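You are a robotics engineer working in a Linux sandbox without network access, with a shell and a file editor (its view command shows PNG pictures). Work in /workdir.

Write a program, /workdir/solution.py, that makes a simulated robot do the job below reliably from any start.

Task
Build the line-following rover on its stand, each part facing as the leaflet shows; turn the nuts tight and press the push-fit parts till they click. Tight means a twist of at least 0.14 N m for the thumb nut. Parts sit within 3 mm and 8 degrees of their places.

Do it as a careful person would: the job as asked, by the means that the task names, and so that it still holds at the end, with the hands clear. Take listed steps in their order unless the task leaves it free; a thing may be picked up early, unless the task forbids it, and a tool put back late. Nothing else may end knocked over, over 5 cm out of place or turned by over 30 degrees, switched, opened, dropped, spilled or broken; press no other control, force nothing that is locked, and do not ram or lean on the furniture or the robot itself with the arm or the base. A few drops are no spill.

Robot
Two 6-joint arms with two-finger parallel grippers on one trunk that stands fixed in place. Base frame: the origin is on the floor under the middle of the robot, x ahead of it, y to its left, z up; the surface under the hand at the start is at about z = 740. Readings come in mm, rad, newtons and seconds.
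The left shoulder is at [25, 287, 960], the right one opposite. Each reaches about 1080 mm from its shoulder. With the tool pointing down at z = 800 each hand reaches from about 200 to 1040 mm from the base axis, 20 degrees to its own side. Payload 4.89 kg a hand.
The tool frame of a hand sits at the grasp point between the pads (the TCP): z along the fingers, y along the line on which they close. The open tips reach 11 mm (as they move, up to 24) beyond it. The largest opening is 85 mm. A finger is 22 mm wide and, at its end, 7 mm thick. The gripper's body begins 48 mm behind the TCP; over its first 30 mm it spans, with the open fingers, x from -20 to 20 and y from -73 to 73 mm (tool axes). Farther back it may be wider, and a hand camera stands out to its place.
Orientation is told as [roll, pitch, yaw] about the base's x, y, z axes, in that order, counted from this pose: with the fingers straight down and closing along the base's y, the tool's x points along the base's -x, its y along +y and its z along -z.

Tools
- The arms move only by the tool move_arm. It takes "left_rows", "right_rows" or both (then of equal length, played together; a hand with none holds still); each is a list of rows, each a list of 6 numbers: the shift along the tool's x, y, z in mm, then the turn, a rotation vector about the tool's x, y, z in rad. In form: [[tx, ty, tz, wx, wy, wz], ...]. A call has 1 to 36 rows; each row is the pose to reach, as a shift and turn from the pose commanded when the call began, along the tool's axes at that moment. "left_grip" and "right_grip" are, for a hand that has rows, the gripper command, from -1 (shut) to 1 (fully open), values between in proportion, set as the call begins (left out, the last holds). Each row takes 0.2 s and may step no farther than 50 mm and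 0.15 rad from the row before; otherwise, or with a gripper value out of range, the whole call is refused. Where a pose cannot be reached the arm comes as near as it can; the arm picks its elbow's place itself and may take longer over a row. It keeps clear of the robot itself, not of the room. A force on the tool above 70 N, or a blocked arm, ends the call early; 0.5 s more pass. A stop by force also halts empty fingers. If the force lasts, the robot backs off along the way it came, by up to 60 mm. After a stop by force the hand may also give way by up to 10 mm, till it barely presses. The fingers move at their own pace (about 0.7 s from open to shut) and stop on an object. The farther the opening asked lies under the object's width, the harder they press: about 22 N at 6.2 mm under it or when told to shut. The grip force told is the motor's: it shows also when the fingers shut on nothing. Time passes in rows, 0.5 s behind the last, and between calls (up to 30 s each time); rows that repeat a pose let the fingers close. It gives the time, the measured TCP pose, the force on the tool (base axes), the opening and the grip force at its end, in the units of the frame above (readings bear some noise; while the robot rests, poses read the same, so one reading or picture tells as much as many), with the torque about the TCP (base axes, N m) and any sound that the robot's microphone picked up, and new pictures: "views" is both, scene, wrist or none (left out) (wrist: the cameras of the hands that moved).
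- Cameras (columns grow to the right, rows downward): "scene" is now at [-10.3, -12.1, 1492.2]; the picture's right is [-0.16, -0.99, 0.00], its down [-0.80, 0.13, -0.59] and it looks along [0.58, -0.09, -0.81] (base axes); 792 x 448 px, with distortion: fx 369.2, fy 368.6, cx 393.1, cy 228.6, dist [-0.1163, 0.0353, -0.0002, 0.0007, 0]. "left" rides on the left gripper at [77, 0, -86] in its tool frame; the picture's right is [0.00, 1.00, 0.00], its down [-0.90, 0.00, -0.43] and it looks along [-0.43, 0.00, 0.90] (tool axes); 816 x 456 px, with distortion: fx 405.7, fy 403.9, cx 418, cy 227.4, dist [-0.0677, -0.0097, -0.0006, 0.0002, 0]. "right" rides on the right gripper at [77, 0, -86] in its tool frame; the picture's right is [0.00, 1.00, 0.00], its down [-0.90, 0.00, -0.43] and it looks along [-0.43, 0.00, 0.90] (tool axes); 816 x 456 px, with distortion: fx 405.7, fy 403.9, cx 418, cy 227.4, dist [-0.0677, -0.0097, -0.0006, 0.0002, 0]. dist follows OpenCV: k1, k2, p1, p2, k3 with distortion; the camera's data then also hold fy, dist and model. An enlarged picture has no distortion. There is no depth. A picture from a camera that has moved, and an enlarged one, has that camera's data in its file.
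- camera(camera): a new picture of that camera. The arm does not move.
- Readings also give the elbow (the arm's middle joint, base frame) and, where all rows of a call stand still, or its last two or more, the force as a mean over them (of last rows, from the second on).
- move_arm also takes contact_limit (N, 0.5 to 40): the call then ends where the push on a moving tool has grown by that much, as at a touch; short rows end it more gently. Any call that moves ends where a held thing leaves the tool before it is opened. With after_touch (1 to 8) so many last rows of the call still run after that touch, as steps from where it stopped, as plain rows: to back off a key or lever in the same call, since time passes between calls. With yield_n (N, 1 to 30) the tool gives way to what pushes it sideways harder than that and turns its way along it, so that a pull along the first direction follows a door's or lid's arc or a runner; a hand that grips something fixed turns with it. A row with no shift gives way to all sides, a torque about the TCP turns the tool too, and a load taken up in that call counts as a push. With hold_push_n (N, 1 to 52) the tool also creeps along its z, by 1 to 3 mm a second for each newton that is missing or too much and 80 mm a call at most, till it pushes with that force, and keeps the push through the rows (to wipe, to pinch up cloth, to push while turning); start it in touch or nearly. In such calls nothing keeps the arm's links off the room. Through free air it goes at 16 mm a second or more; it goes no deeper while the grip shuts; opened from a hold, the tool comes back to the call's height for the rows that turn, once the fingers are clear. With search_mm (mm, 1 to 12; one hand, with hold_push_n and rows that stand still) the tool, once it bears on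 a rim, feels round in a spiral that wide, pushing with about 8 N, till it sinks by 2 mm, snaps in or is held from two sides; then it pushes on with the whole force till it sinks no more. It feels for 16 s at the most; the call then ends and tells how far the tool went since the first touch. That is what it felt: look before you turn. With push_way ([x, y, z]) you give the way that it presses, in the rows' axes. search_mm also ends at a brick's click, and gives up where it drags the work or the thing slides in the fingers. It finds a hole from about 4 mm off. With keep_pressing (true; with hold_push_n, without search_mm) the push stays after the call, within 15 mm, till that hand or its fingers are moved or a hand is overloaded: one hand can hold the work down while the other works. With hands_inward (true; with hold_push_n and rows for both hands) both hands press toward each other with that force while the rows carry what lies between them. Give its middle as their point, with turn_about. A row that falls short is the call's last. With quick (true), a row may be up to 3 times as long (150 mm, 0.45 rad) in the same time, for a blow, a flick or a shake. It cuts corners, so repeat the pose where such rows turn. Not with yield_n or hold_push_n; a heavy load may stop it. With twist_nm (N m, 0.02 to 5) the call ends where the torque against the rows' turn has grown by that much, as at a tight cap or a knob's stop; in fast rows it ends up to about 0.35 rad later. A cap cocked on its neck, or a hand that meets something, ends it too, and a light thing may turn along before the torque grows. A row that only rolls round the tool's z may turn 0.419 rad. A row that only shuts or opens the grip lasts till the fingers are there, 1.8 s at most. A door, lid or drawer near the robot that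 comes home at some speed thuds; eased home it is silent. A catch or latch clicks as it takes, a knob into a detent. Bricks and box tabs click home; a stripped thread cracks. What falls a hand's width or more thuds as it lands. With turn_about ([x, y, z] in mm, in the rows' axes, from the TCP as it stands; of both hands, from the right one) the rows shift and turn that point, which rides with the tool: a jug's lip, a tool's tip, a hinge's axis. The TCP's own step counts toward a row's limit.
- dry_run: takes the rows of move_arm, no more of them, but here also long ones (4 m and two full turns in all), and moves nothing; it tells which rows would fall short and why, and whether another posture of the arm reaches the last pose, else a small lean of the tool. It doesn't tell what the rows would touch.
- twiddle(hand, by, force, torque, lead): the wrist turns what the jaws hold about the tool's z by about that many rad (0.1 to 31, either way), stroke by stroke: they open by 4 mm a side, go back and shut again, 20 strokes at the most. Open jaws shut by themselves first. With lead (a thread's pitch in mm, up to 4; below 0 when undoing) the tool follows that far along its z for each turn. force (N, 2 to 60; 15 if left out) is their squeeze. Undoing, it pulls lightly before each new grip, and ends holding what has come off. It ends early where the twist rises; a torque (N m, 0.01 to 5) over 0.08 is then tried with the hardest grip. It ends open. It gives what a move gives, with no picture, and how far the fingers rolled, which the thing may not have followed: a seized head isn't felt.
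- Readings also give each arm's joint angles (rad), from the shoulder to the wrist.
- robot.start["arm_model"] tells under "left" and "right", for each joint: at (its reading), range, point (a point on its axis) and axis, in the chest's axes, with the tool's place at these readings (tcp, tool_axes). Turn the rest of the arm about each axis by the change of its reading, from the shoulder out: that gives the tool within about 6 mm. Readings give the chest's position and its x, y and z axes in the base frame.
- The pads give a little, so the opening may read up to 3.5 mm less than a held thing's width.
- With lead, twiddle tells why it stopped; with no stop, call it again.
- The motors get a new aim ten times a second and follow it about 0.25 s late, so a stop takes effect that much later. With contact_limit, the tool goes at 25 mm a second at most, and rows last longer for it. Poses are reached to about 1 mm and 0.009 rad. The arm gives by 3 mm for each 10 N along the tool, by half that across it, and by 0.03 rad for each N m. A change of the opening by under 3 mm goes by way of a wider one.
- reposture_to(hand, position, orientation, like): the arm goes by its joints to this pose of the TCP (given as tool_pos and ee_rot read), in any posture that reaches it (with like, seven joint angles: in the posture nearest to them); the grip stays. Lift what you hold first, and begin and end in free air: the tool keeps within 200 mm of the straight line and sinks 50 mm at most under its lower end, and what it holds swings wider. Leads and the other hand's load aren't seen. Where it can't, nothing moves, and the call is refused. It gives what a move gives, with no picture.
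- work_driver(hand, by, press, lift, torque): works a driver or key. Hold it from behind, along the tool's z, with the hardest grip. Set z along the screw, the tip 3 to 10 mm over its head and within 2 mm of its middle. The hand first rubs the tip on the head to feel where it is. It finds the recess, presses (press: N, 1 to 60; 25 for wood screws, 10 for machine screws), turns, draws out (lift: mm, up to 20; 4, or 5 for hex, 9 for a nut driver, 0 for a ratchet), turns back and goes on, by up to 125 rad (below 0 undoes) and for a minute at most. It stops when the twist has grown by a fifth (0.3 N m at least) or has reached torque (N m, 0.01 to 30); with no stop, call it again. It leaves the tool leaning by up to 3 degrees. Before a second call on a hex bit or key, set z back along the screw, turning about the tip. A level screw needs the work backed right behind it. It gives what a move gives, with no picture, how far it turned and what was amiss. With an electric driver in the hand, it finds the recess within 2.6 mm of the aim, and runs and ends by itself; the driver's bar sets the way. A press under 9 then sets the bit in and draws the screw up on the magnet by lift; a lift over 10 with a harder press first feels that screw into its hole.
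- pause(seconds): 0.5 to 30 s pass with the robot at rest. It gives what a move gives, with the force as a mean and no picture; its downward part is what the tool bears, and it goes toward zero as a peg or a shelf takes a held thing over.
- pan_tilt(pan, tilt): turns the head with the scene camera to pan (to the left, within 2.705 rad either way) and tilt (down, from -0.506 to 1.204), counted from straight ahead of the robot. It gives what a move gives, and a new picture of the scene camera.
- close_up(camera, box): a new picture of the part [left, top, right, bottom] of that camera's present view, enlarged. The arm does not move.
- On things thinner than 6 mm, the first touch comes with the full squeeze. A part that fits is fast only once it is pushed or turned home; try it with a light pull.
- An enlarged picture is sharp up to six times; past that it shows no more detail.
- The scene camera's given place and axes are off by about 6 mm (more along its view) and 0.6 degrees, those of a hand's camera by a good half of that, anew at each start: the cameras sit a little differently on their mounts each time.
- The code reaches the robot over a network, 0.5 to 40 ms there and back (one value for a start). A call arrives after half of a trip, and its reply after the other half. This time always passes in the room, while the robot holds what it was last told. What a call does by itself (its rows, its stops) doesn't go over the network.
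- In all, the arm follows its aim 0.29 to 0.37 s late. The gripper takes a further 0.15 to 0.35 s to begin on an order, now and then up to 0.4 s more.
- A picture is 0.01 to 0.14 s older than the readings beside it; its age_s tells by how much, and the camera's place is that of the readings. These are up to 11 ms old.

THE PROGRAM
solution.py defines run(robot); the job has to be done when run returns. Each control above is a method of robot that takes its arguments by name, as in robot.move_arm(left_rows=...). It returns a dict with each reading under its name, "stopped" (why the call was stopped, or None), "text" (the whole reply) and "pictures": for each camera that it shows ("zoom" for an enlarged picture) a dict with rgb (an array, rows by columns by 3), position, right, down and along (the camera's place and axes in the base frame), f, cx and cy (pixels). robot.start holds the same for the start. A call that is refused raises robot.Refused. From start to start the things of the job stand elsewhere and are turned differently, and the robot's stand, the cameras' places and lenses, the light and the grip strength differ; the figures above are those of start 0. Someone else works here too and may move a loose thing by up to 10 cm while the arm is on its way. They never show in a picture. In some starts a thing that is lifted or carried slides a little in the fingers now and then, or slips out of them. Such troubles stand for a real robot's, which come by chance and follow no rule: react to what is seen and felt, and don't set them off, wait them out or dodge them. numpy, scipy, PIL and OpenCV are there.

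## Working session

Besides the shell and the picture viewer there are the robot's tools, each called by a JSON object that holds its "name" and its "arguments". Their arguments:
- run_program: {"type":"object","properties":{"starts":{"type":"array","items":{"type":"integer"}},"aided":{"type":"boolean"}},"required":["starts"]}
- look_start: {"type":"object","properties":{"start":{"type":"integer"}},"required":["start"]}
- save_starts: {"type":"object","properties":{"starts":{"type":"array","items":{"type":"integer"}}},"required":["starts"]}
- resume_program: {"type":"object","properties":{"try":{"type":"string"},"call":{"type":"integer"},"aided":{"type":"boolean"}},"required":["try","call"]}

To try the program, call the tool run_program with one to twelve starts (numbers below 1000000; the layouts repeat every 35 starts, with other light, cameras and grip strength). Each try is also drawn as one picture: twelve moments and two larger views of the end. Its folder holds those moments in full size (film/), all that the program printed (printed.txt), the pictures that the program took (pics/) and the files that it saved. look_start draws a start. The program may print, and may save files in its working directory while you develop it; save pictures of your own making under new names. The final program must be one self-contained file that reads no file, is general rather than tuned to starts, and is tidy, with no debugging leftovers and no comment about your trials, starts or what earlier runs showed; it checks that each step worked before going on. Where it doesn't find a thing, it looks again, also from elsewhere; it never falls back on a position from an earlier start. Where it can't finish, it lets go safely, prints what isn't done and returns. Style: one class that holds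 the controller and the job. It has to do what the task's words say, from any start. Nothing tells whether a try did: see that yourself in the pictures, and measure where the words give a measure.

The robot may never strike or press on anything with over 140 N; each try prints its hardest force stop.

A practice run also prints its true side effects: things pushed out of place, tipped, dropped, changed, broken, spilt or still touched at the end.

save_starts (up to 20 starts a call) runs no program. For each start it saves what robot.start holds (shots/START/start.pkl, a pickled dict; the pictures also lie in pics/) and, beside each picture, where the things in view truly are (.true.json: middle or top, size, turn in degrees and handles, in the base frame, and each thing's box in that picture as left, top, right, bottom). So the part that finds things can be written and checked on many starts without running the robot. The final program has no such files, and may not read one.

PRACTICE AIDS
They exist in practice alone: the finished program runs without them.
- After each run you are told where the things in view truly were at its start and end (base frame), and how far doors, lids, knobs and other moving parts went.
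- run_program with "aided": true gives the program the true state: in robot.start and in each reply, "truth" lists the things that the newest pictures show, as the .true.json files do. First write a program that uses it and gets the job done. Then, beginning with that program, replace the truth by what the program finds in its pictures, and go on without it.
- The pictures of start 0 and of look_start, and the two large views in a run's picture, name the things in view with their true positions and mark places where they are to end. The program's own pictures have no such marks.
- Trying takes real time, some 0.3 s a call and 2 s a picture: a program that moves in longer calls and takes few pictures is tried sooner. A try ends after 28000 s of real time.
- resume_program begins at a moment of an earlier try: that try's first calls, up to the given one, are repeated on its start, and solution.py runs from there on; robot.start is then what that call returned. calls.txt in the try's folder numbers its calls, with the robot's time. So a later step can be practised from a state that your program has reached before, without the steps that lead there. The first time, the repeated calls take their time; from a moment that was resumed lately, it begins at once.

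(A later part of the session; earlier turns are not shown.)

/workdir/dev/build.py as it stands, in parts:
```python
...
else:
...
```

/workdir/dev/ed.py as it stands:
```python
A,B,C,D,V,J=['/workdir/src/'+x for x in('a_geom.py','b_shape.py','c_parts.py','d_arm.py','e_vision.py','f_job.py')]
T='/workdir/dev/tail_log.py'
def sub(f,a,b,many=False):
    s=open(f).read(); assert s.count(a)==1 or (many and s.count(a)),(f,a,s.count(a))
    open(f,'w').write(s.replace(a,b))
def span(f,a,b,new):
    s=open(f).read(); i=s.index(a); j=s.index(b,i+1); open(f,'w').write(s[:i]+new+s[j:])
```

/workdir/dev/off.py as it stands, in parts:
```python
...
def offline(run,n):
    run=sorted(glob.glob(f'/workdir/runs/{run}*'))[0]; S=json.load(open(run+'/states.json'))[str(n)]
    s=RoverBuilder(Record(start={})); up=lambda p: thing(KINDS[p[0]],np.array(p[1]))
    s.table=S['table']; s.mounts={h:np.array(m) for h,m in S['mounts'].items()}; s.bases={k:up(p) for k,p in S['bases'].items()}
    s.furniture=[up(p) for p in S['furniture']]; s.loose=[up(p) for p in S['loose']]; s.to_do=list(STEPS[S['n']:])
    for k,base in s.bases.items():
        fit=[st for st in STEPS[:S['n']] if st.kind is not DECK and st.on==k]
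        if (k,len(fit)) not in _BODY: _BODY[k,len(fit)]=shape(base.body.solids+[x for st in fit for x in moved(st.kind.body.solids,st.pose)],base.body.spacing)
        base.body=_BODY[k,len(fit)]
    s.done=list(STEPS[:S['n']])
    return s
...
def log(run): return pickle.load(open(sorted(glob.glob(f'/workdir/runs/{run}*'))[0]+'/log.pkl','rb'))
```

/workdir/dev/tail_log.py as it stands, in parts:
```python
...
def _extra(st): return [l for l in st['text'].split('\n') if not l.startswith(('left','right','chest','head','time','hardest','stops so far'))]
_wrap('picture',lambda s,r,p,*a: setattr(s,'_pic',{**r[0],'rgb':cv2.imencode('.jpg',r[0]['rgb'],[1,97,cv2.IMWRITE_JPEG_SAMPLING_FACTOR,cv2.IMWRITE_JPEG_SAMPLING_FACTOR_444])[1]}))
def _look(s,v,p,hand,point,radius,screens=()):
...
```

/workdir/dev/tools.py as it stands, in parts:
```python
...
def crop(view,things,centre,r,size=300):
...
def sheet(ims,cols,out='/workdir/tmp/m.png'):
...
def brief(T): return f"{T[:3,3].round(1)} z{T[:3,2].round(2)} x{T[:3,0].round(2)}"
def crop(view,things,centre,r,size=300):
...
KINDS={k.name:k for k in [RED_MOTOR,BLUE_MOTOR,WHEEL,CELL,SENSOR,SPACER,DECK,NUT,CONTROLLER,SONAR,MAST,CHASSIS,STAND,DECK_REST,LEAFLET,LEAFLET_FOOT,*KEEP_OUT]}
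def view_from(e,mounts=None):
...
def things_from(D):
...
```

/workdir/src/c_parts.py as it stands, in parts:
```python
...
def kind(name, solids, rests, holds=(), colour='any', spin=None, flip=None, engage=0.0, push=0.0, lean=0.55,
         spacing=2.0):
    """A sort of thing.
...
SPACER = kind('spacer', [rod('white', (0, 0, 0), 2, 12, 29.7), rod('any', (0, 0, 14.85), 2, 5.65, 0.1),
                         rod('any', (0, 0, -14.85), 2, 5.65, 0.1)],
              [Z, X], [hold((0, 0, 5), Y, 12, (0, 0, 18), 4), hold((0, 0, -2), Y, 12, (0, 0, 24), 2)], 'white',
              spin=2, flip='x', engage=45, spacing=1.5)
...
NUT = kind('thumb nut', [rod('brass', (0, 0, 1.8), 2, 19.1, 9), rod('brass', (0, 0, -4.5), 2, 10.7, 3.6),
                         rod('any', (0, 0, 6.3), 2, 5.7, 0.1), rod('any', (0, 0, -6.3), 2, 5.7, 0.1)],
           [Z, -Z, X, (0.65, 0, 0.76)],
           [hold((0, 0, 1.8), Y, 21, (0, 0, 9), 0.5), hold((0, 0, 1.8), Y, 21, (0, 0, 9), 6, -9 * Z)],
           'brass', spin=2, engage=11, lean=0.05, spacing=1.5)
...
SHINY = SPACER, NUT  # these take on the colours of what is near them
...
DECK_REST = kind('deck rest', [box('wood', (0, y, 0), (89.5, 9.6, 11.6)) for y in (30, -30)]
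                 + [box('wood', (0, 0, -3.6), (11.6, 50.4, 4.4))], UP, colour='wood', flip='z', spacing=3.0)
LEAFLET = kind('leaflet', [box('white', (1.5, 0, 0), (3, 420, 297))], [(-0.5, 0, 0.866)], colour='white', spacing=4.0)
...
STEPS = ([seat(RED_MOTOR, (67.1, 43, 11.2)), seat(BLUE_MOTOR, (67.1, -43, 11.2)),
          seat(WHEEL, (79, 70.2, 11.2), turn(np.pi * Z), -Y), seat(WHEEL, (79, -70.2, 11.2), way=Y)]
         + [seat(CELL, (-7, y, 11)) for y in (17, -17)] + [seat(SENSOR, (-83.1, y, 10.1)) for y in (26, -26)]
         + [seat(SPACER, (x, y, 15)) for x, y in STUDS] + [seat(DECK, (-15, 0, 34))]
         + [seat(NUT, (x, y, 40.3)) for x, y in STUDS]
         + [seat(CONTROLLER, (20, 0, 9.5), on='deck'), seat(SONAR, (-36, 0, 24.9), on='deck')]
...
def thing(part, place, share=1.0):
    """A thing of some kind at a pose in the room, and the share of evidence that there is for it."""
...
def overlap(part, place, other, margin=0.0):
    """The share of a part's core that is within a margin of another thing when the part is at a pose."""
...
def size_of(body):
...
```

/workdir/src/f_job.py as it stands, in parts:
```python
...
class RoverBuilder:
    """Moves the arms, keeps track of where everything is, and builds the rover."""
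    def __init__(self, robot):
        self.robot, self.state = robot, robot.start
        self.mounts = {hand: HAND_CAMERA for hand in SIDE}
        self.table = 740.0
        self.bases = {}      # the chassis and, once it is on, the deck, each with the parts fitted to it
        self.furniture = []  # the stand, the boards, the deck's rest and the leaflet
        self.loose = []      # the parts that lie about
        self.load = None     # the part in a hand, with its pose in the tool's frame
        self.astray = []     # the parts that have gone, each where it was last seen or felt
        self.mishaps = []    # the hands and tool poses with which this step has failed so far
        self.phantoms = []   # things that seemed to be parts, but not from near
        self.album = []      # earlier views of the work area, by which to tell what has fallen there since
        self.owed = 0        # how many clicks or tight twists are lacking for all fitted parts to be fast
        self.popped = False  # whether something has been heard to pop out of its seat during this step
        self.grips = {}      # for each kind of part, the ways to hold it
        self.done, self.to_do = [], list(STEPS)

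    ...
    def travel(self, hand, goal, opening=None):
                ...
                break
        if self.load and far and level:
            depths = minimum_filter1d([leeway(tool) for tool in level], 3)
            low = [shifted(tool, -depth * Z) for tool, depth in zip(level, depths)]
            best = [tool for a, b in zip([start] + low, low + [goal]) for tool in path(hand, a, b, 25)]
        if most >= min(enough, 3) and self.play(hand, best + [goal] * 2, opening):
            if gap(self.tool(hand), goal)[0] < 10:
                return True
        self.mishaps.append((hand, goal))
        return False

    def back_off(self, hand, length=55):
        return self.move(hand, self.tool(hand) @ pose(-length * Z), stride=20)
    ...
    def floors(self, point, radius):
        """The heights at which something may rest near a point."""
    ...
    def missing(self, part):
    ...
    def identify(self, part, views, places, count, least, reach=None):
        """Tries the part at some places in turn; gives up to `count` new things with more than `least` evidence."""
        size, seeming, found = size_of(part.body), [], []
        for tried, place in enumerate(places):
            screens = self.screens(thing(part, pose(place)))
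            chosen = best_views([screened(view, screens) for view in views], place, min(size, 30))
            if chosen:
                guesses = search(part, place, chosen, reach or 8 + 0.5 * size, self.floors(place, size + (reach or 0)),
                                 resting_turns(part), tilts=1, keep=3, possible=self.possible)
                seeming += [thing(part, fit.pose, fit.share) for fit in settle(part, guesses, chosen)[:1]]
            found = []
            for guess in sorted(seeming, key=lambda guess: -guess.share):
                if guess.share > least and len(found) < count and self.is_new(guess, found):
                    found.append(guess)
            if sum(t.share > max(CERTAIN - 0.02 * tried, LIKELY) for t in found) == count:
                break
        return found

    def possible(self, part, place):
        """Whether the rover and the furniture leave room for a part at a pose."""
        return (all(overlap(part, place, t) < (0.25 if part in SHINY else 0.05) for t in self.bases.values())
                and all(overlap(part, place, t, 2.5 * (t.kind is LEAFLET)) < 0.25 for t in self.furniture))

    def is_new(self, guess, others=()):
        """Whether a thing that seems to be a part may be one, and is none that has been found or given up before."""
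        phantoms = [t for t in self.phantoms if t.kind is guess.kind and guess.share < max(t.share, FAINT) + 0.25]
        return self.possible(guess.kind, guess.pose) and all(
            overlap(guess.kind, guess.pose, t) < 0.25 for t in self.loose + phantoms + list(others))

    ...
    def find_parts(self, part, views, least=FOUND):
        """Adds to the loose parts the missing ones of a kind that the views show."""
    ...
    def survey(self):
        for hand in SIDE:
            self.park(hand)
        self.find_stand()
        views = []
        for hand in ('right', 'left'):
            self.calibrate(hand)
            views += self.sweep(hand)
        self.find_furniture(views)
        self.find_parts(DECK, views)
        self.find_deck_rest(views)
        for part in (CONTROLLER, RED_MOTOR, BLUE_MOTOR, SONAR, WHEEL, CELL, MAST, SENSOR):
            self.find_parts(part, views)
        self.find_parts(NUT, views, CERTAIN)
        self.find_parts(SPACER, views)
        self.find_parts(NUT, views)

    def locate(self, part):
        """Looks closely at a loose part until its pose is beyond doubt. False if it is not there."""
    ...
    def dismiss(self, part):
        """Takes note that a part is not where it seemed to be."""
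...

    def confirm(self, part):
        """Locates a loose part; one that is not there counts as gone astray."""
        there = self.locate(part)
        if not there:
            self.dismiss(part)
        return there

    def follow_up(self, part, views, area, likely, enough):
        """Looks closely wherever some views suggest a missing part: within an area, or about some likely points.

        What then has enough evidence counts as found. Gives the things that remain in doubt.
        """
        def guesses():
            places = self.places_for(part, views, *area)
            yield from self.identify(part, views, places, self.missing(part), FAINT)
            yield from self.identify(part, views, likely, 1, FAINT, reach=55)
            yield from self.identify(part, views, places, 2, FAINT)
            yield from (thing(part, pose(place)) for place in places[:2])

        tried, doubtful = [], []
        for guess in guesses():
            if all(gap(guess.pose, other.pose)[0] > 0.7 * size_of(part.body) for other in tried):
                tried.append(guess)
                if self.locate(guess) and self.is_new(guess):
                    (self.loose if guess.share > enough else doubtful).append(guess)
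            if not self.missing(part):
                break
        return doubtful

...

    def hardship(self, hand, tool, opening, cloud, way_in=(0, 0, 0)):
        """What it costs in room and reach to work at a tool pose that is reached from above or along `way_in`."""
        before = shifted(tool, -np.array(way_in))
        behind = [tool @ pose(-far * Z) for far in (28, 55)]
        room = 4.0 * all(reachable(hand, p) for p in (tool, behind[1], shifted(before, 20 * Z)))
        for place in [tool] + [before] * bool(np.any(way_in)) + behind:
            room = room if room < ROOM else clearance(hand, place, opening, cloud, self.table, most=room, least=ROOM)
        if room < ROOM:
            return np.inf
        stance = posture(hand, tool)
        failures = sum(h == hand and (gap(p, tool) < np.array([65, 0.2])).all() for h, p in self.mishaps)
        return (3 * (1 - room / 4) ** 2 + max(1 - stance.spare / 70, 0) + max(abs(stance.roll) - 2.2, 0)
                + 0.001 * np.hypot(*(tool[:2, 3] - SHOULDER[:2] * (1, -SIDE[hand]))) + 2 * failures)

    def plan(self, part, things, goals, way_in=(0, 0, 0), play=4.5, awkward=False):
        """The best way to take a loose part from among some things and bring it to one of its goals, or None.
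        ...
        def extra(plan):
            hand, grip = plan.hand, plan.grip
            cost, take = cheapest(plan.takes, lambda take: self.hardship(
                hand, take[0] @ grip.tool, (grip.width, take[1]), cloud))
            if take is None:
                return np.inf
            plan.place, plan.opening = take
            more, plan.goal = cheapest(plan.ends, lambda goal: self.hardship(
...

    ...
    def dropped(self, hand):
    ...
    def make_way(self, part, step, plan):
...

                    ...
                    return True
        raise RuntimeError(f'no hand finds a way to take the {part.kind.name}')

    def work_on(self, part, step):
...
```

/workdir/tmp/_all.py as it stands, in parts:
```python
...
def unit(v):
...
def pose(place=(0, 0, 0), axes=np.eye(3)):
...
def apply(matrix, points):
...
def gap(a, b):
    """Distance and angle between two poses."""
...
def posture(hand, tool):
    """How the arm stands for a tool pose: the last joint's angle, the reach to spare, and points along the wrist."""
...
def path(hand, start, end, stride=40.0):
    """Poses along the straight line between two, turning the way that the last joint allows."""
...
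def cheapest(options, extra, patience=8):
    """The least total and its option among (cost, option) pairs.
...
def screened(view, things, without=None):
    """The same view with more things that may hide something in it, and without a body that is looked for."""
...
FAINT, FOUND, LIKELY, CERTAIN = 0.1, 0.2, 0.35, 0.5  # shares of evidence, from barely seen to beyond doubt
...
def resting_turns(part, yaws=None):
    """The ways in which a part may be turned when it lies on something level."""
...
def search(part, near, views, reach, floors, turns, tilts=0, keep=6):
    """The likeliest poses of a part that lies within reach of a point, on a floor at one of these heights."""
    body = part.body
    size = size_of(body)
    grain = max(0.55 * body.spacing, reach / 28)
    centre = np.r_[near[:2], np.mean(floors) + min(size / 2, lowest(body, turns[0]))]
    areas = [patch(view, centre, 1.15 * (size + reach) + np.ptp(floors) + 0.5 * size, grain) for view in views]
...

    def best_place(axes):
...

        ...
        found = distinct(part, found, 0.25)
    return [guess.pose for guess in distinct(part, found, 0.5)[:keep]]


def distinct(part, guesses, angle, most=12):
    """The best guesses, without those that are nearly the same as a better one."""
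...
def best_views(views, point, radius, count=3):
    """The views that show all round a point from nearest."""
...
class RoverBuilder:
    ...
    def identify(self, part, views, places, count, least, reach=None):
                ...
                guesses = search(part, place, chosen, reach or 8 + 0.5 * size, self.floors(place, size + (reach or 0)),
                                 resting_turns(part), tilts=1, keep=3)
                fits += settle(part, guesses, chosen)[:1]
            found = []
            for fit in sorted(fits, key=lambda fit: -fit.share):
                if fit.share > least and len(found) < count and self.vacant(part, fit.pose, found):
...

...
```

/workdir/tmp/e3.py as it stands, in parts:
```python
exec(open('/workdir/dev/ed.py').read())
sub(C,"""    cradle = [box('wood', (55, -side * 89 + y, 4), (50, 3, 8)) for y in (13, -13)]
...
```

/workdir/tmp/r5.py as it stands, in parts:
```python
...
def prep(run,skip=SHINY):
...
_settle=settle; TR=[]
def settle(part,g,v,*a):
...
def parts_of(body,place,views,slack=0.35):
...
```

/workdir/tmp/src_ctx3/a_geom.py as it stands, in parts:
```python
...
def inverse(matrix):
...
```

```bash
cd /workdir && cat > tmp/e4.py <<'E'
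exec(open('/workdir/dev/ed.py').read())
sub(J,"""resting_turns(part), tilts=1, keep=3, possible=self.possible)
                seeming += [thing(part, fit.pose, fit.share) for fit in settle(part, guesses, chosen)[:1]]
""","""resting_turns(part), tilts=1, keep=3)
                seeming += [thing(part, fit.pose, fit.share) for fit in settle(part, guesses, chosen)
                            if self.possible(part, fit.pose)][:1]
""")
span(J,"    def confirm(","    def follow_up(",'''    def confirm(self, part):
        """Locates a loose part; one that is not there counts as gone astray."""
        believed, there = part.pose, self.locate(part) and self.possible(part.kind, part.pose)
        if not there:
            part.pose = believed
            self.dismiss(part)
        return there

''')
sub(J,"""        self.mishaps.append((hand, goal))
        return False

    def back_off""","""        if not self.dropped(hand):
            self.mishaps.append((hand, goal))
        return False

    def back_off""")
sub(J,"""        stance = posture(hand, tool)
        failures = sum(h == hand and (gap(p, tool) < np.array([65, 0.2])).all() for h, p in self.mishaps)
""","""        stance, failures = posture(hand, tool), self.failures(hand, tool)
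""")
sub(J,"""    def hardship(self""",'''    def failures(self, hand, tool):
        """How often this step has failed with a hand at about a pose."""
        return sum(h == hand and (gap(p, tool) < np.array([65, 0.2])).all() for h, p in self.mishaps)

    def hardship(self''')
sub(J,"""            hand, grip = plan.hand, plan.grip
            cost, take = cheapest(plan.takes, lambda take: self.hardship(
                hand, take[0] @ grip.tool, (grip.width, take[1]), cloud))
""","""            hand, grip = plan.hand, plan.grip
            cost, take = cheapest(plan.takes, lambda take: np.inf if self.failures(hand, take[0] @ grip.tool) > 1
                                  else self.hardship(hand, take[0] @ grip.tool, (grip.width, take[1]), cloud))
""")
sub(J,"""        raise RuntimeError(f'no hand finds a way to take the {part.kind.name}')
""","""        self.mishaps = []
        for doubtful in [t for t in at_seat + [part] + at_part if t.share < CERTAIN]:
            self.dismiss(doubtful)
        return True
""")
E
python tmp/e4.py; time python tmp/r5.py | head -14
```

```text
[[576.0, 503.0, 752.0], [581.0, -227.0, 752.0], [586.0, 181.0, 752.0], [788.0, 261.0, 752.0], [836.0, 511.0, 752.0], [788.0, 21.0, 752.0], [788.0, -229.0, 752.0], [581.0, 488.0, 772.0], [1061.0, 358.0, 752.0], [581.0, 308.0, 752.0], [791.0, 508.0, 752.0], [763.0, -169.0, 752.0], [1038.0, 348.0, 772.0], [583.0, 258.0, 752.0], [641.0, -239.0, 752.0], [528.0, 151.0, 752.0], [993.0, 288.0, 752.0], [528.0, 533.0, 752.0], [776.0, 1.0, 772.0], [583.0, -212.0, 772.0], [1003.0, 431.0, 752.0], [613.0, -239.0, 752.0], [946.0, 306.0, 752.0], [931.0, 336.0, 752.0], [786.0, 43.0, 772.0], [931.0, 371.0, 752.0], [1016.0, 411.0, 752.0], [991.0, 413.0, 772.0]]
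[580.9 499.6 746.4] z[ 0.02 -1.    0.03] x[0.26 0.03 0.96] 0.32 [(0.26, 0.88), (0.18, 0.27), (0.2, 0.49)]
[ 590.1 -228.9  746. ] z[-1.   -0.   -0.03] x[-0.03  0.    1.  ] 0.01 [(0.04, -0.06), (-0.04, 0.0), (0.09, 0.02)]
[586.  173.4 756.5] z[ 0.   -0.02  1.  ] x[ 1.    0.01 -0.  ] 0.3 [(0.16, -0.14), (0.61, 0.17), (0.38, 0.2)]
[789.1 270.1 745.4] z[-0.01 -1.    0.03] x[-0.26  0.03  0.97] 0.05 [(-0.01, -0.04), (0.01, -0.02), (0.24, 0.08)]
[839.2 515.2 757.6] z[ 0.07 -0.09  0.99] x[ 1.    0.02 -0.07] 0.32 [(0.18, 0.08), (0.27, 0.28), (0.88, 0.14)]
[779.3  19.4 743.8] z[-0.91  0.04 -0.41] x[-0.41 -0.15  0.9 ] 0.19 [(0.21, 0.37), (0.09, 0.04), (0.21, 0.25)]
[ 789.6 -220.1  744.8] z[-0.01 -1.    0.01] x[-0.26  0.02  0.97] 0.0 [(0.04, -0.05), (0.03, -0.05), (0.07, -0.08)]
[580.9 499.7 746.3] z[ 0.01 -1.    0.02] x[0.01 0.02 1.  ] 0.3 [(0.25, 0.88), (0.19, 0.5), (0.16, 0.27)]
[1061.2  342.8  749.6] z[-0.71 -0.7   0.06] x[ 0.16 -0.09  0.98] -0.04 [(-0.06, -0.1), (-0.05, -0.07), (0.12, -0.07)]
[581.  324.6 747.3] z[-0.01 -1.   -0.04] x[-0.   -0.04  1.  ] 0.0 [(-0.0, 0.78), (-0.1, 0.07), (0.1, 0.72)]
[779.9 509.5 743.3] z[-0.93  0.03 -0.36] x[-0.36 -0.15  0.92] 0.17 [(0.1, 0.15), (0.13, 0.3), (0.14, 0.26)]
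[ 768.4 -156.5  763.3] z[0.1  0.21 0.97] x[ 0.99  0.01 -0.11] -0.05 [(-0.09, -0.19), (0.03, -0.2), (0.07, -0.16)]
[1025.8  335.4  749.9] z[-0.75 -0.47  0.47] x[0.25 0.46 0.86] -0.09 [(0.21, -0.46), (0.02, -0.45), (0.06, -0.44)]
real	0m19.276s
user	0m27.563s
sys	0m0.255s
```

```bash
cd /workdir && cat > tmp/e5.py <<'E'
exec(open('/workdir/dev/ed.py').read())
sub(J,"""                seeming += [thing(part, fit.pose, fit.share) for fit in settle(part, guesses, chosen)
                            if self.possible(part, fit.pose)][:1]
""","""                fits = sorted(settle(part, guesses, chosen), key=lambda fit: -fit.share)
                seeming += [thing(part, fit.pose, fit.share) for fit in fits if self.possible(part, fit.pose)][:1]
""")
sub(V,'''    """The likeliest poses of a part that lies within reach of a point, on a floor at one of these heights."""
''','''    """The likeliest poses of a part that lies within reach of a point, on a floor at one of these heights.

    Little shows of a round part that stands on end, so the best such pose is always among them.
    """
''')
sub(V,"    return [guess.pose for guess in distinct(part, found, 0.5)[:keep]]\n","    return [guess.pose for guess in distinct(part, found, 0.5)[:keep] + [best_place(turns[0])] * (part.spin == 2)]\n")
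E
python tmp/e5.py; cat > tmp/r8.py <<'E'
exec(open('/workdir/dev/off.py').read())
for run in sys.argv[1:]:
    L=log(run); s=RoverBuilder(Record(start={})); s.mounts=L['mounts']; s.table=L['table']; th=things_from(L)
    s.bases={'chassis':th[0]}; s.furniture=[t for t in th[1:] if t.kind is LEAFLET]
    true=[]
    for e in L['log']:
        for n in e.get('notes',[]):
            if n[0]=='locate' and n[4]: true.append(thing(KINDS[n[1]],n[2]))
    V=[view_from(e,L['mounts']) for e in L['log'][:30] if e['radius']==400]; t0=time.process_time()
    s.park=s.calibrate=lambda h:None; s.find_stand=lambda:None; s.sweep=lambda h:[v for v in V if v.hand==h]
    s.survey()
    new=[(t.kind.name,t.pose[:3,3].round().tolist(),round(float(t.share),2)) for t in s.loose if not any(o.kind is t.kind and gap(o.pose,t.pose)[0]<6 for o in true)]
    print(run,round(time.process_time()-t0),'s','missing',{x.kind.name:s.missing(x.kind) for x in STEPS if s.missing(x.kind)},'unmatched',new,'weak',[(t.kind.name,round(float(t.share),2)) for t in s.loose if t.share<0.4],'rest',any(t.kind is DECK_REST for t in s.furniture),flush=True)
E
export OMP_NUM_THREADS=1 OPENBLAS_NUM_THREADS=1; (timeout 570 python tmp/r8.py 030_start38 030_start51 030_start30 030_start45 > tmp/o1 2>&1 &  timeout 570 python tmp/r8.py 030_start64 030_start33 030_start31 030_start34 > tmp/o2 2>&1; wait); cat tmp/o1 tmp/o2
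```

```text
030_start38 27 s missing {'spacer': 1} unmatched [('spacer', [839.0, 515.0, 758.0], 0.32)] weak [('spacer', 0.32), ('spacer', 0.3), ('spacer', 0.26)] rest True
030_start51 42 s missing {} unmatched [] weak [] rest True
030_start30 48 s missing {} unmatched [] weak [('spacer', 0.38), ('spacer', 0.37), ('thumb nut', 0.37)] rest True
030_start45 45 s missing {} unmatched [] weak [('thumb nut', 0.39)] rest False
030_start64 37 s missing {} unmatched [('cell', [918.0, 122.0, 740.0], 0.78), ('thumb nut', [825.0, -185.0, 753.0], 0.78)] weak [] rest True
030_start33 49 s missing {} unmatched [] weak [('thumb nut', 0.38)] rest True
030_start31 50 s missing {} unmatched [] weak [('spacer', 0.4), ('spacer', 0.38), ('thumb nut', 0.32)] rest True
030_start34 48 s missing {} unmatched [] weak [('thumb nut', 0.35)] rest True
```

```bash
cd /workdir && export OMP_NUM_THREADS=1 OPENBLAS_NUM_THREADS=1; cat > tmp/r9.py <<'E'
exec(open('/workdir/tmp/r5.py').read().split("if __name__")[0])
s,V,L=prep('030_start38',(SPACER,)); ims=[]
for place in (np.array([576,503,752.]),np.array([566,510,752.])):
    part=SPACER; size=size_of(part.body)
    screens = s.screens(thing(part, pose(place)))
    chosen = best_views([screened(view, screens) for view in V], place, min(size, 30))
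    guesses = search(part, place, chosen, 8 + 0.5 * size, s.floors(place, size),resting_turns(part), tilts=1, keep=3)
    print(s.floors(place,size),[brief(g) for g in guesses])
    fits=_settle(part,guesses,chosen)
    for f in fits: print('  ',brief(f.pose),round(f.share,2),s.possible(part,f.pose),parts_of(SPACER.body,f.pose,chosen))
    ims+=[crop(v,[(SPACER.body,f.pose) for f in fits],place,50,400) for v in chosen]
sheet(ims,3)
E
python tmp/r9.py
```

```text
[740.08 744.06 748.05] ['[581.4 497.7 748.2] z[ 0.02 -0.99  0.15] x[0.26 0.15 0.96]', '[566.6 506.8 755. ] z[0. 0. 1.] x[1. 0. 0.]', '[590.5 509.3 746.1] z[-1. -0.  0.] x[ 0.   -0.3   0.96]', '[566.6 506.8 755. ] z[0. 0. 1.] x[1. 0. 0.]']
   [580.9 499.6 746.4] z[ 0.02 -1.    0.04] x[0.26 0.05 0.96] 0.32 False [(0.25, 0.88), (0.17, 0.28), (0.22, 0.49)]
   [590.3 509.2 745.8] z[-1.   -0.01 -0.03] x[-0.02 -0.3   0.95] 0.15 False [(0.25, 0.82), (-0.08, -0.03), (0.13, -0.09)]
   [566.5 505.9 756.7] z[-0.    0.01  1.  ] x[ 1.   -0.01  0.  ] 0.14 True [(0.18, -0.12), (0.5, 0.4), (0.09, -0.1)]
[740.08 744.06 748.05] ['[578.9 500.6 746.1] z[-0. -1.  0.] x[0. 0. 1.]', '[566.5 505.5 755. ] z[0. 0. 1.] x[1. 0. 0.]', '[577.2 508.8 746.1] z[-1. -0.  0.] x[ 0.   -0.3   0.96]', '[566.5 505.5 755. ] z[0. 0. 1.] x[1. 0. 0.]']
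   [580.9 499.7 746.3] z[ 0.01 -1.    0.  ] x[0.01 0.   1.  ] 0.31 False [(0.28, 0.88), (0.17, 0.49), (0.18, 0.26)]
   [566.5 505.9 756.7] z[-0.    0.01  1.  ] x[ 1. -0.  0.] 0.14 True [(0.19, -0.12), (0.09, -0.11), (0.5, 0.41)]
   [575.8 508.2 745.9] z[-0.99 -0.11  0.02] x[ 0.05 -0.29  0.96] -0.01 False [(0.05, 0.4), (-0.05, 0.1), (-0.03, 0.22)]
```

View /workdir/tmp/m.png

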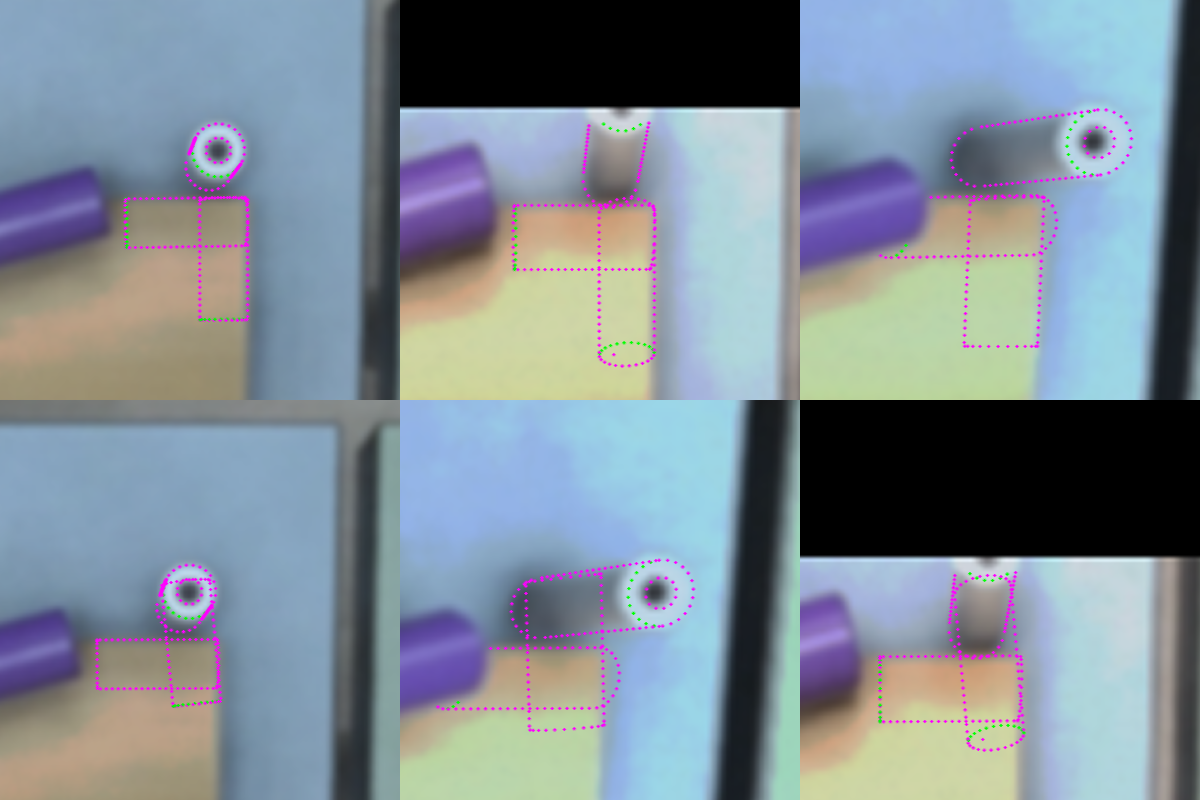

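```bash
cd /workdir && export OMP_NUM_THREADS=1 OPENBLAS_NUM_THREADS=1; cat > tmp/e6.py <<'E'
exec(open('/workdir/dev/ed.py').read())
span(J,"    def possible(","    def is_new(",'''    def sunk(self, part, place):
        """Whether a part at a pose would be sunk into the rover. Only the shiny parts have studs through them."""
        return any(overlap(part, place, base) > (0.25 if part in SHINY else 0.05) for base in self.bases.values())

    def possible(self, part, place):
        """Whether the rover and the furniture leave room for a part at a pose."""
        return not self.sunk(part, place) and all(
            overlap(part, place, t, 2.5 * (t.kind is LEAFLET)) < 0.25 for t in self.furniture)

''')
sub(J,"self.locate(part) and self.possible(part.kind, part.pose)","self.locate(part) and not self.sunk(part.kind, part.pose)")
sub(J,"""        self.find_parts(NUT, views, CERTAIN)
        self.find_parts(SPACER, views)
        self.find_parts(NUT, views)
""","""        for part, least in ((NUT, CERTAIN), (SPACER, FOUND), (NUT, FOUND), (SPACER, FAINT), (NUT, FAINT)):
            self.find_parts(part, views, least)
""")
E
python tmp/e6.py; cat > tmp/r10.py <<'E'
exec(open('/workdir/dev/off.py').read())
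import re
for d in sorted(glob.glob('/workdir/runs/0[23]*')):
    run=d.split('/')[-1]
    if int(run[:3])<22 or not os.path.exists(d+'/states.json'): continue
    n=None
    for l in open(d+'/trace.txt'):
        m=re.search(r'== (\d+) ',l)
        if m: n=int(m[1]); s=None
        m=re.search(r' locate (.*) True \[(.*?)\] z\[(.*?)\] x\[(.*?)\].*share (\S+)',l)
        if m and n is not None:
            p,z,x=(np.array(m[i].split(),float) for i in (2,3,4)); z=unit(z); x=unit(x-z*(x@z)); P=pose(p,np.c_[x,np.cross(z,x),z]); k=KINDS[m[1]]
            try: s=s or offline(run+'/../'+run,n) if False else s or offline(run,n)
            except Exception as e: continue
            o=max(overlap(k,P,b) for b in s.bases.values())
            if o>0.01: print(run,n,m[1],apply(inverse(s.chassis),p).round(),z.round(2),m[5],round(o,2),'SUNK' if s.sunk(k,P) else '')
E
sed -i "s#run=sorted(glob.glob(f'/workdir/runs/{run}\*'))\[0\]; S=#run=sorted(glob.glob(f'/workdir/runs/{run}*'))[0]; S=#" dev/off.py; time python tmp/r10.py
```

```text
022_start1 15 thumb nut [23. 49. 45.] [ 0. -0.  1.] 0.72 0.01 
022_start5 8 spacer [-53.  44.  14.] [ 0. -0.  1.] 0.28 0.05 
026_start3 3 wheel [ 83. -61.  -1.] [-0.31  0.06  0.95] 0.73 0.11 SUNK
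026_start3 3 wheel [73. 86. 13.] [-0.34 -0.03  0.94] 0.74 0.15 SUNK
026_start3 3 wheel [ 80. -62.   1.] [0.15 0.29 0.94] 0.76 0.17 SUNK
026_start3 4 cell [47. 72. 23.] [0.02 0.58 0.82] 0.85 0.3 SUNK
026_start3 4 cell [ -2. -29.  -7.] [ 0.11 -0.09  0.99] 0.31 0.34 SUNK
026_start3 4 wheel [ 62. -58.  12.] [ 0.17 -0.99 -0.  ] 0.73 0.75 SUNK
026_start3 8 spacer [-42.  47.  12.] [-0.92 -0.4  -0.03] 0.26 0.07 
026_start3 9 spacer [-43. -40.  -3.] [-0.87 -0.44 -0.23] 0.79 0.29 SUNK
026_start3 10 spacer [-42. -41.  -4.] [-0.85 -0.46 -0.26] 0.81 0.25 
026_start3 11 spacer [-42. -40.  -5.] [-0.83 -0.45 -0.34] 0.86 0.21 
026_start3 12 deck [-38. -31.  14.] [-0.4  -0.22  0.89] 0.87 0.09 SUNK
026_start3 12 deck [-41. -47.   8.] [-0.37 -0.28  0.89] 0.87 0.08 SUNK
026_start3 12 deck [-47.  -8.  16.] [-0.45 -0.31  0.84] 0.85 0.13 SUNK
026_start3 12 deck [-43.  -7.  16.] [-0.35 -0.3   0.89] 0.89 0.13 SUNK
026_start3 12 deck [-43.  -6.  15.] [-0.32 -0.29  0.9 ] 0.88 0.15 SUNK
026_start3 12 deck [-40.  -6.  16.] [-0.32 -0.29  0.9 ] 0.87 0.12 SUNK
026_start3 12 deck [-43.  -7.  15.] [-0.32 -0.29  0.9 ] 0.88 0.16 SUNK
026_start3 12 deck [-46.  -7.  14.] [-0.36 -0.3   0.88] 0.87 0.16 SUNK
026_start3 12 deck [-46.  -7.  14.] [-0.33 -0.29  0.9 ] 0.88 0.17 SUNK
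026_start3 12 deck [-42.  -5.  16.] [-0.32 -0.29  0.9 ] 0.87 0.14 SUNK
028_start29 11 spacer [-59.  52.  -1.] [-0.98  0.   -0.18] 0.43 0.29 SUNK
030_start59 0 red motor [70. 44. -3.] [ 0.06  1.   -0.03] 0.41 0.14 SUNK
030_start59 0 red motor [69. 42. -2.] [ 0.03  1.   -0.05] 0.32 0.1 SUNK
030_start59 0 red motor [69. 40. -4.] [-0.02  0.99 -0.12] 0.42 0.1 SUNK
030_start59 0 red motor [69. 45. -4.] [-0.    0.98 -0.18] 0.46 0.14 SUNK
030_start59 0 red motor [68. 43.  0.] [ 0.05  1.   -0.06] 0.37 0.1 SUNK
030_start59 0 red motor [69. 39. -5.] [ 0.01 -0.13 -0.99] 0.46 0.09 SUNK
030_start59 0 red motor [67. 40. -7.] [-0.   1.  -0.1] 0.24 0.15 SUNK
030_start59 0 red motor [69. 47. -4.] [-0.02  0.97 -0.24] 0.49 0.17 SUNK
030_start59 0 red motor [64. 39. -6.] [-0.02 -0.97  0.25] 0.55 0.15 SUNK
030_start59 0 red motor [-82.  16. -12.] [-1.  0.  0.] 0.18 0.08 SUNK
real	0m8.069s
user	0m7.519s
sys	0m0.259s
```

```bash
cd /workdir && python tmp/q9.py; awk 'length>120' src/*.py; cat dev/smoke.py; cat dev/inject.py; python dev/build.py log 1 +smoke
```

```text
unused ['run', '__init__']
undefined set()
unread fields {None, 'pull'}
self attrs undefined set()
_survey0=_B.survey
def _survey(s):
    _survey0(s); s.fill_album(); s.done=[STEPS[0]]
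    nut=[t for t in s.loose if t.kind is NUT][0]; s.forget(nut); _say('forgot',nut.pose[:3,3])
    s.hunt(NUT,apply(s.chassis,(0,250,0))); s.done=[]
_B.survey=_survey
# practice only: opens the fingers during some carries, and skips the tightening
_LIMIT=4800
_rng=np.random.default_rng(); _inj={}; _P=0.55
_travel0=_B.travel; _play0=_B.play; _arm=[False]
def _travel(s,hand,goal,opening=None):
    n=len(s.to_do)
    _arm[0]=s.load is not None and _inj.get(n,0)<1 and _rng.random()<_P
    try: return _travel0(s,hand,goal,opening)
    finally: _arm[0]=False
def _playi(s,hand,poses,opening=None,**o):
    if not _arm[0]: return _play0(s,hand,poses,opening,**o)
    _arm[0]=False; _inj[len(s.to_do)]=1
    k=max(0,int(len(poses)*_rng.random()**0.6)-3)
    if k and not _play0(s,hand,poses[:k]): return False
    w=s.width(hand); _play0(s,hand,(poses[k:]+[poses[-1]]*4)[:4],min(w+9,85))
    _say('  INJECT',s.load.kind.name,_brief(s.tool(hand)@s.load.pose),'rel',(s.tool(hand)@s.load.pose-s.chassis)[:3,3].round())
    _play0(s,hand,[shifted(s.tool(hand),Z*z) for z in (0,0,15,30,30)],85); _play0(s,hand,[s.tool(hand)],0)
    return False
_B.travel=_travel; _B.play=_playi
def _tight(s,hand,step): s.owed-=1; s._stub=True
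_B.tighten=_tight
_secure0=_B.secure
def _secure(s,part,step,views,*a):
    if getattr(s,'_stub',False):
        s._stub=False; return s.accept(part,step,s.seat_of(step))
    return _secure0(s,part,step,views,*a)
_B.secure=_secure
2252 lines
```

{"name": "run_program", "arguments": {"starts": [59]}}

```text
start 59: the program ran to its end; ended at 531 s after 286 calls; force stops 0; side effects: none; picture: runs/031_start59/film.png
truly, at the start (base frame, mm): long spacer middle [789.0, 254.0, 755.0], turned 161.0 degrees; long spacer middle [546.0, 503.0, 763.0], turned 163.0 degrees; long spacer middle [513.0, 213.0, 755.0], turned 128.0 degrees; long spacer middle [654.0, 523.0, 763.0], turned 102.0 degrees; top deck middle [898.0, 322.0, 760.0], turned -161.0 degrees; gear motor middle [521.0, 134.0, 751.0], turned -151.0 degrees; rover wheel middle [685.0, 307.0, 776.0], turned -176.0 degrees; line sensor middle [792.0, 448.0, 750.0], turned 7.0 degrees; gear motor middle [895.0, -225.0, 751.0], turned -101.0 degrees; rover wheel middle [690.0, -15.0, 776.0], turned -174.0 degrees; line sensor middle [779.0, -169.0, 750.0], turned 79.0 degrees; battery cell middle [510.0, 364.0, 755.0], turned -93.0 degrees; battery cell middle [508.0, 445.0, 755.0], turned -102.0 degrees; thumb nut middle [491.0, -59.0, 746.0], turned 143.0 degrees; thumb nut middle [799.0, -38.0, 746.0], turned 102.0 degrees; thumb nut middle [670.0, 46.0, 746.0], turned -155.0 degrees
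truly, at the end (base frame, mm): long spacer middle [789.0, 254.0, 755.0], turned 161.0 degrees; long spacer middle [546.0, 503.0, 763.0], turned 163.0 degrees; long spacer middle [513.0, 213.0, 755.0], turned 128.0 degrees; long spacer middle [654.0, 523.0, 763.0], turned 102.0 degrees; top deck middle [898.0, 322.0, 760.0], turned -161.0 degrees; gear motor middle [753.0, 182.0, 783.0], turned -91.0 degrees; rover wheel middle [685.0, 307.0, 776.0], turned -176.0 degrees; line sensor middle [792.0, 448.0, 750.0], turned 7.0 degrees; gear motor middle [895.0, -225.0, 751.0], turned -101.0 degrees; rover wheel middle [690.0, -15.0, 776.0], turned -174.0 degrees; line sensor middle [779.0, -169.0, 750.0], turned 79.0 degrees; battery cell middle [510.0, 364.0, 755.0], turned -93.0 degrees; battery cell middle [508.0, 445.0, 755.0], turned -102.0 degrees; thumb nut middle [491.0, -59.0, 746.0], turned 143.0 degrees; thumb nut middle [799.0, -38.0, 746.0], turned 102.0 degrees; thumb nut middle [670.0, 46.0, 746.0], turned -155.0 degrees
Not done: blue motor, wheel, wheel, cell, cell, line sensor, line sensor, spacer, spacer, spacer, spacer, deck, thumb nut, thumb nut, thumb nut, thumb nut, controller, sonar, mast
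real 486 s; {'HUNT': 1}
```

```bash
cd /workdir && cut -c1-220 runs/031_start59/trace.txt | head -30; sed -i 's/1,97,cv2.IMWRITE/1,95,cv2.IMWRITE/' dev/tail_log.py; python dev/build.py log
```

```text
[ 155s c72] chassis [684.9 140.  772. ] z[-0. -0.  1.] x[ 1.  0. -0.] [('left', array([-2.92,  0.4 , -3.63,  0.54,  0.4 ,  0.47])), ('right', array([ 0.  , -0.19,  1.96,  0.  ,  0.18, -0.27]))] missing {} weak [('spacer'
[ 236s c118]  album 22 30
[ 236s c118] forgot [798.38 -38.43 747.29]
[ 252s c127]   places [[723, 276, 752], [528, 273, 752], [526, 388, 752], [836, 298, 752], [738, 523, 752]]
[ 283s c134]  locate thumb nut False [712.9 261.1 754.6] z[-0.01  1.   -0.03] x[0.08 0.03 1.  ] moved [17.99  1.6 ] views [55, 56, 57] share -0.32 
[ 297s c141]  locate thumb nut False [529.  273.9 744.4] z[ 0.04 -0.99 -0.09] x[-0.31 -0.1   0.95] moved [7.73 1.67] views [58, 59, 60] share -0.28 
[ 297s c141]   follow 3 views (52, 54) doubtful [] missing 1
[ 357s c187]   places [[1086, -409, 752], [1066, -424, 752], [553, 636, 752], [581, 643, 752]]
[ 370s c194]  locate thumb nut False [1093.1 -399.2  751.8] z[ 0.63 -0.06  0.78] x[-0.78 -0.02  0.63] moved [12.45  0.68] views [83, 84, 85] share -0.69 
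[ 378s c200]  locate thumb nut False [1071.3 -427.8  750.1] z[0.71 0.27 0.65] x[-0.68  0.48  0.55] moved [7.   0.86] views [86, 87, 88] share -0.7 
[ 378s c200]   follow 22 views (61, 82) doubtful [] missing 1
[ 434s c247]   places [[798, -39, 752], [528, 271, 752], [733, 273, 752], [356, -342, 752], [738, 21, 752]]
[ 441s c252]  locate thumb nut True [798.7 -38.2 746.6] z[0.   0.01 1.  ] x[ 1.   -0.05 -0.  ] moved [1.42 0.16] views [111, 112] share 0.57 
[ 441s c252]   follow 22 views (89, 110) doubtful [] missing 0
[ 441s c252]  HUNT thumb nut [684.76 390.02 772.04] missing 0 [('[798.7 -38.2 746.6] z[0.   0.01 1.  ] x[ 1.   -0.05 -0.  ]', np.float64(0.57), '')]
[ 441s c252] == 0 red motor
[ 451s c259]  locate red motor True [521.5 134.1 750.9] z[0. 0. 1.] x[ 0.48 -0.88 -0.  ] moved [0.75 0.02] views [113, 114] share 0.61 
[ 452s c259]  plan  left w 21.6 open 34.6 cost 0.0 take z [-0. -0. -1.] goal [744.5 183.1 805.3] z[ 0.  0. -1.] x[-1. -0. -0.] spare 224
[ 459s c264]  take w 20.5 [-0.29  0.    0.22  0.11  0.15 -0.05] view 115
[ 465s c267]  aim held [ 0.59 -0.06 -1.01 -0.08  0.22  0.03] base [-0.23 -0.32  0.2   0.05 -0.08 -0.01] view 116
[ 479s c280]    adv 5.5 [ 0.7 -0.8  7.6] 4.0:-0!touch 4.3:-1 2.9:-1 2.9:-1 2.8:-0 2.8:-1 2.1:0 1.9:2 [ 1.1 -0.7  1.9] F [-0.3, 0.9, 2.0] w 20.5
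[ 480s c281]    adv 22 [ 1.1 -0.7  1.9] 0.8:0!snap!touch [ 0.7 -0.4  0.8] F [-0.5, 0.1, 0.1] w 20.5
[ 483s c285]  seated view 117 [ 0.21 -0.14  0.31 -0.47 -0.41  0.04] share 0.63 owed 0 base [ 0.54  0.13  0.   -0.05  0.1  -0.49]
[ 483s c285] mem 415
[ 486s c286] cpu {'travel': 2, 'look': 8, 'go_and_look': 10, 'calibrate': 5, 'sweep': 5, 'find_furniture': 5, 'places_for': 8, 'identify': 50, 'find_parts': 42, 'survey': 55, 'fill_album': 3, 'locate': 10, 'follow_up': 2
2242 lines
```

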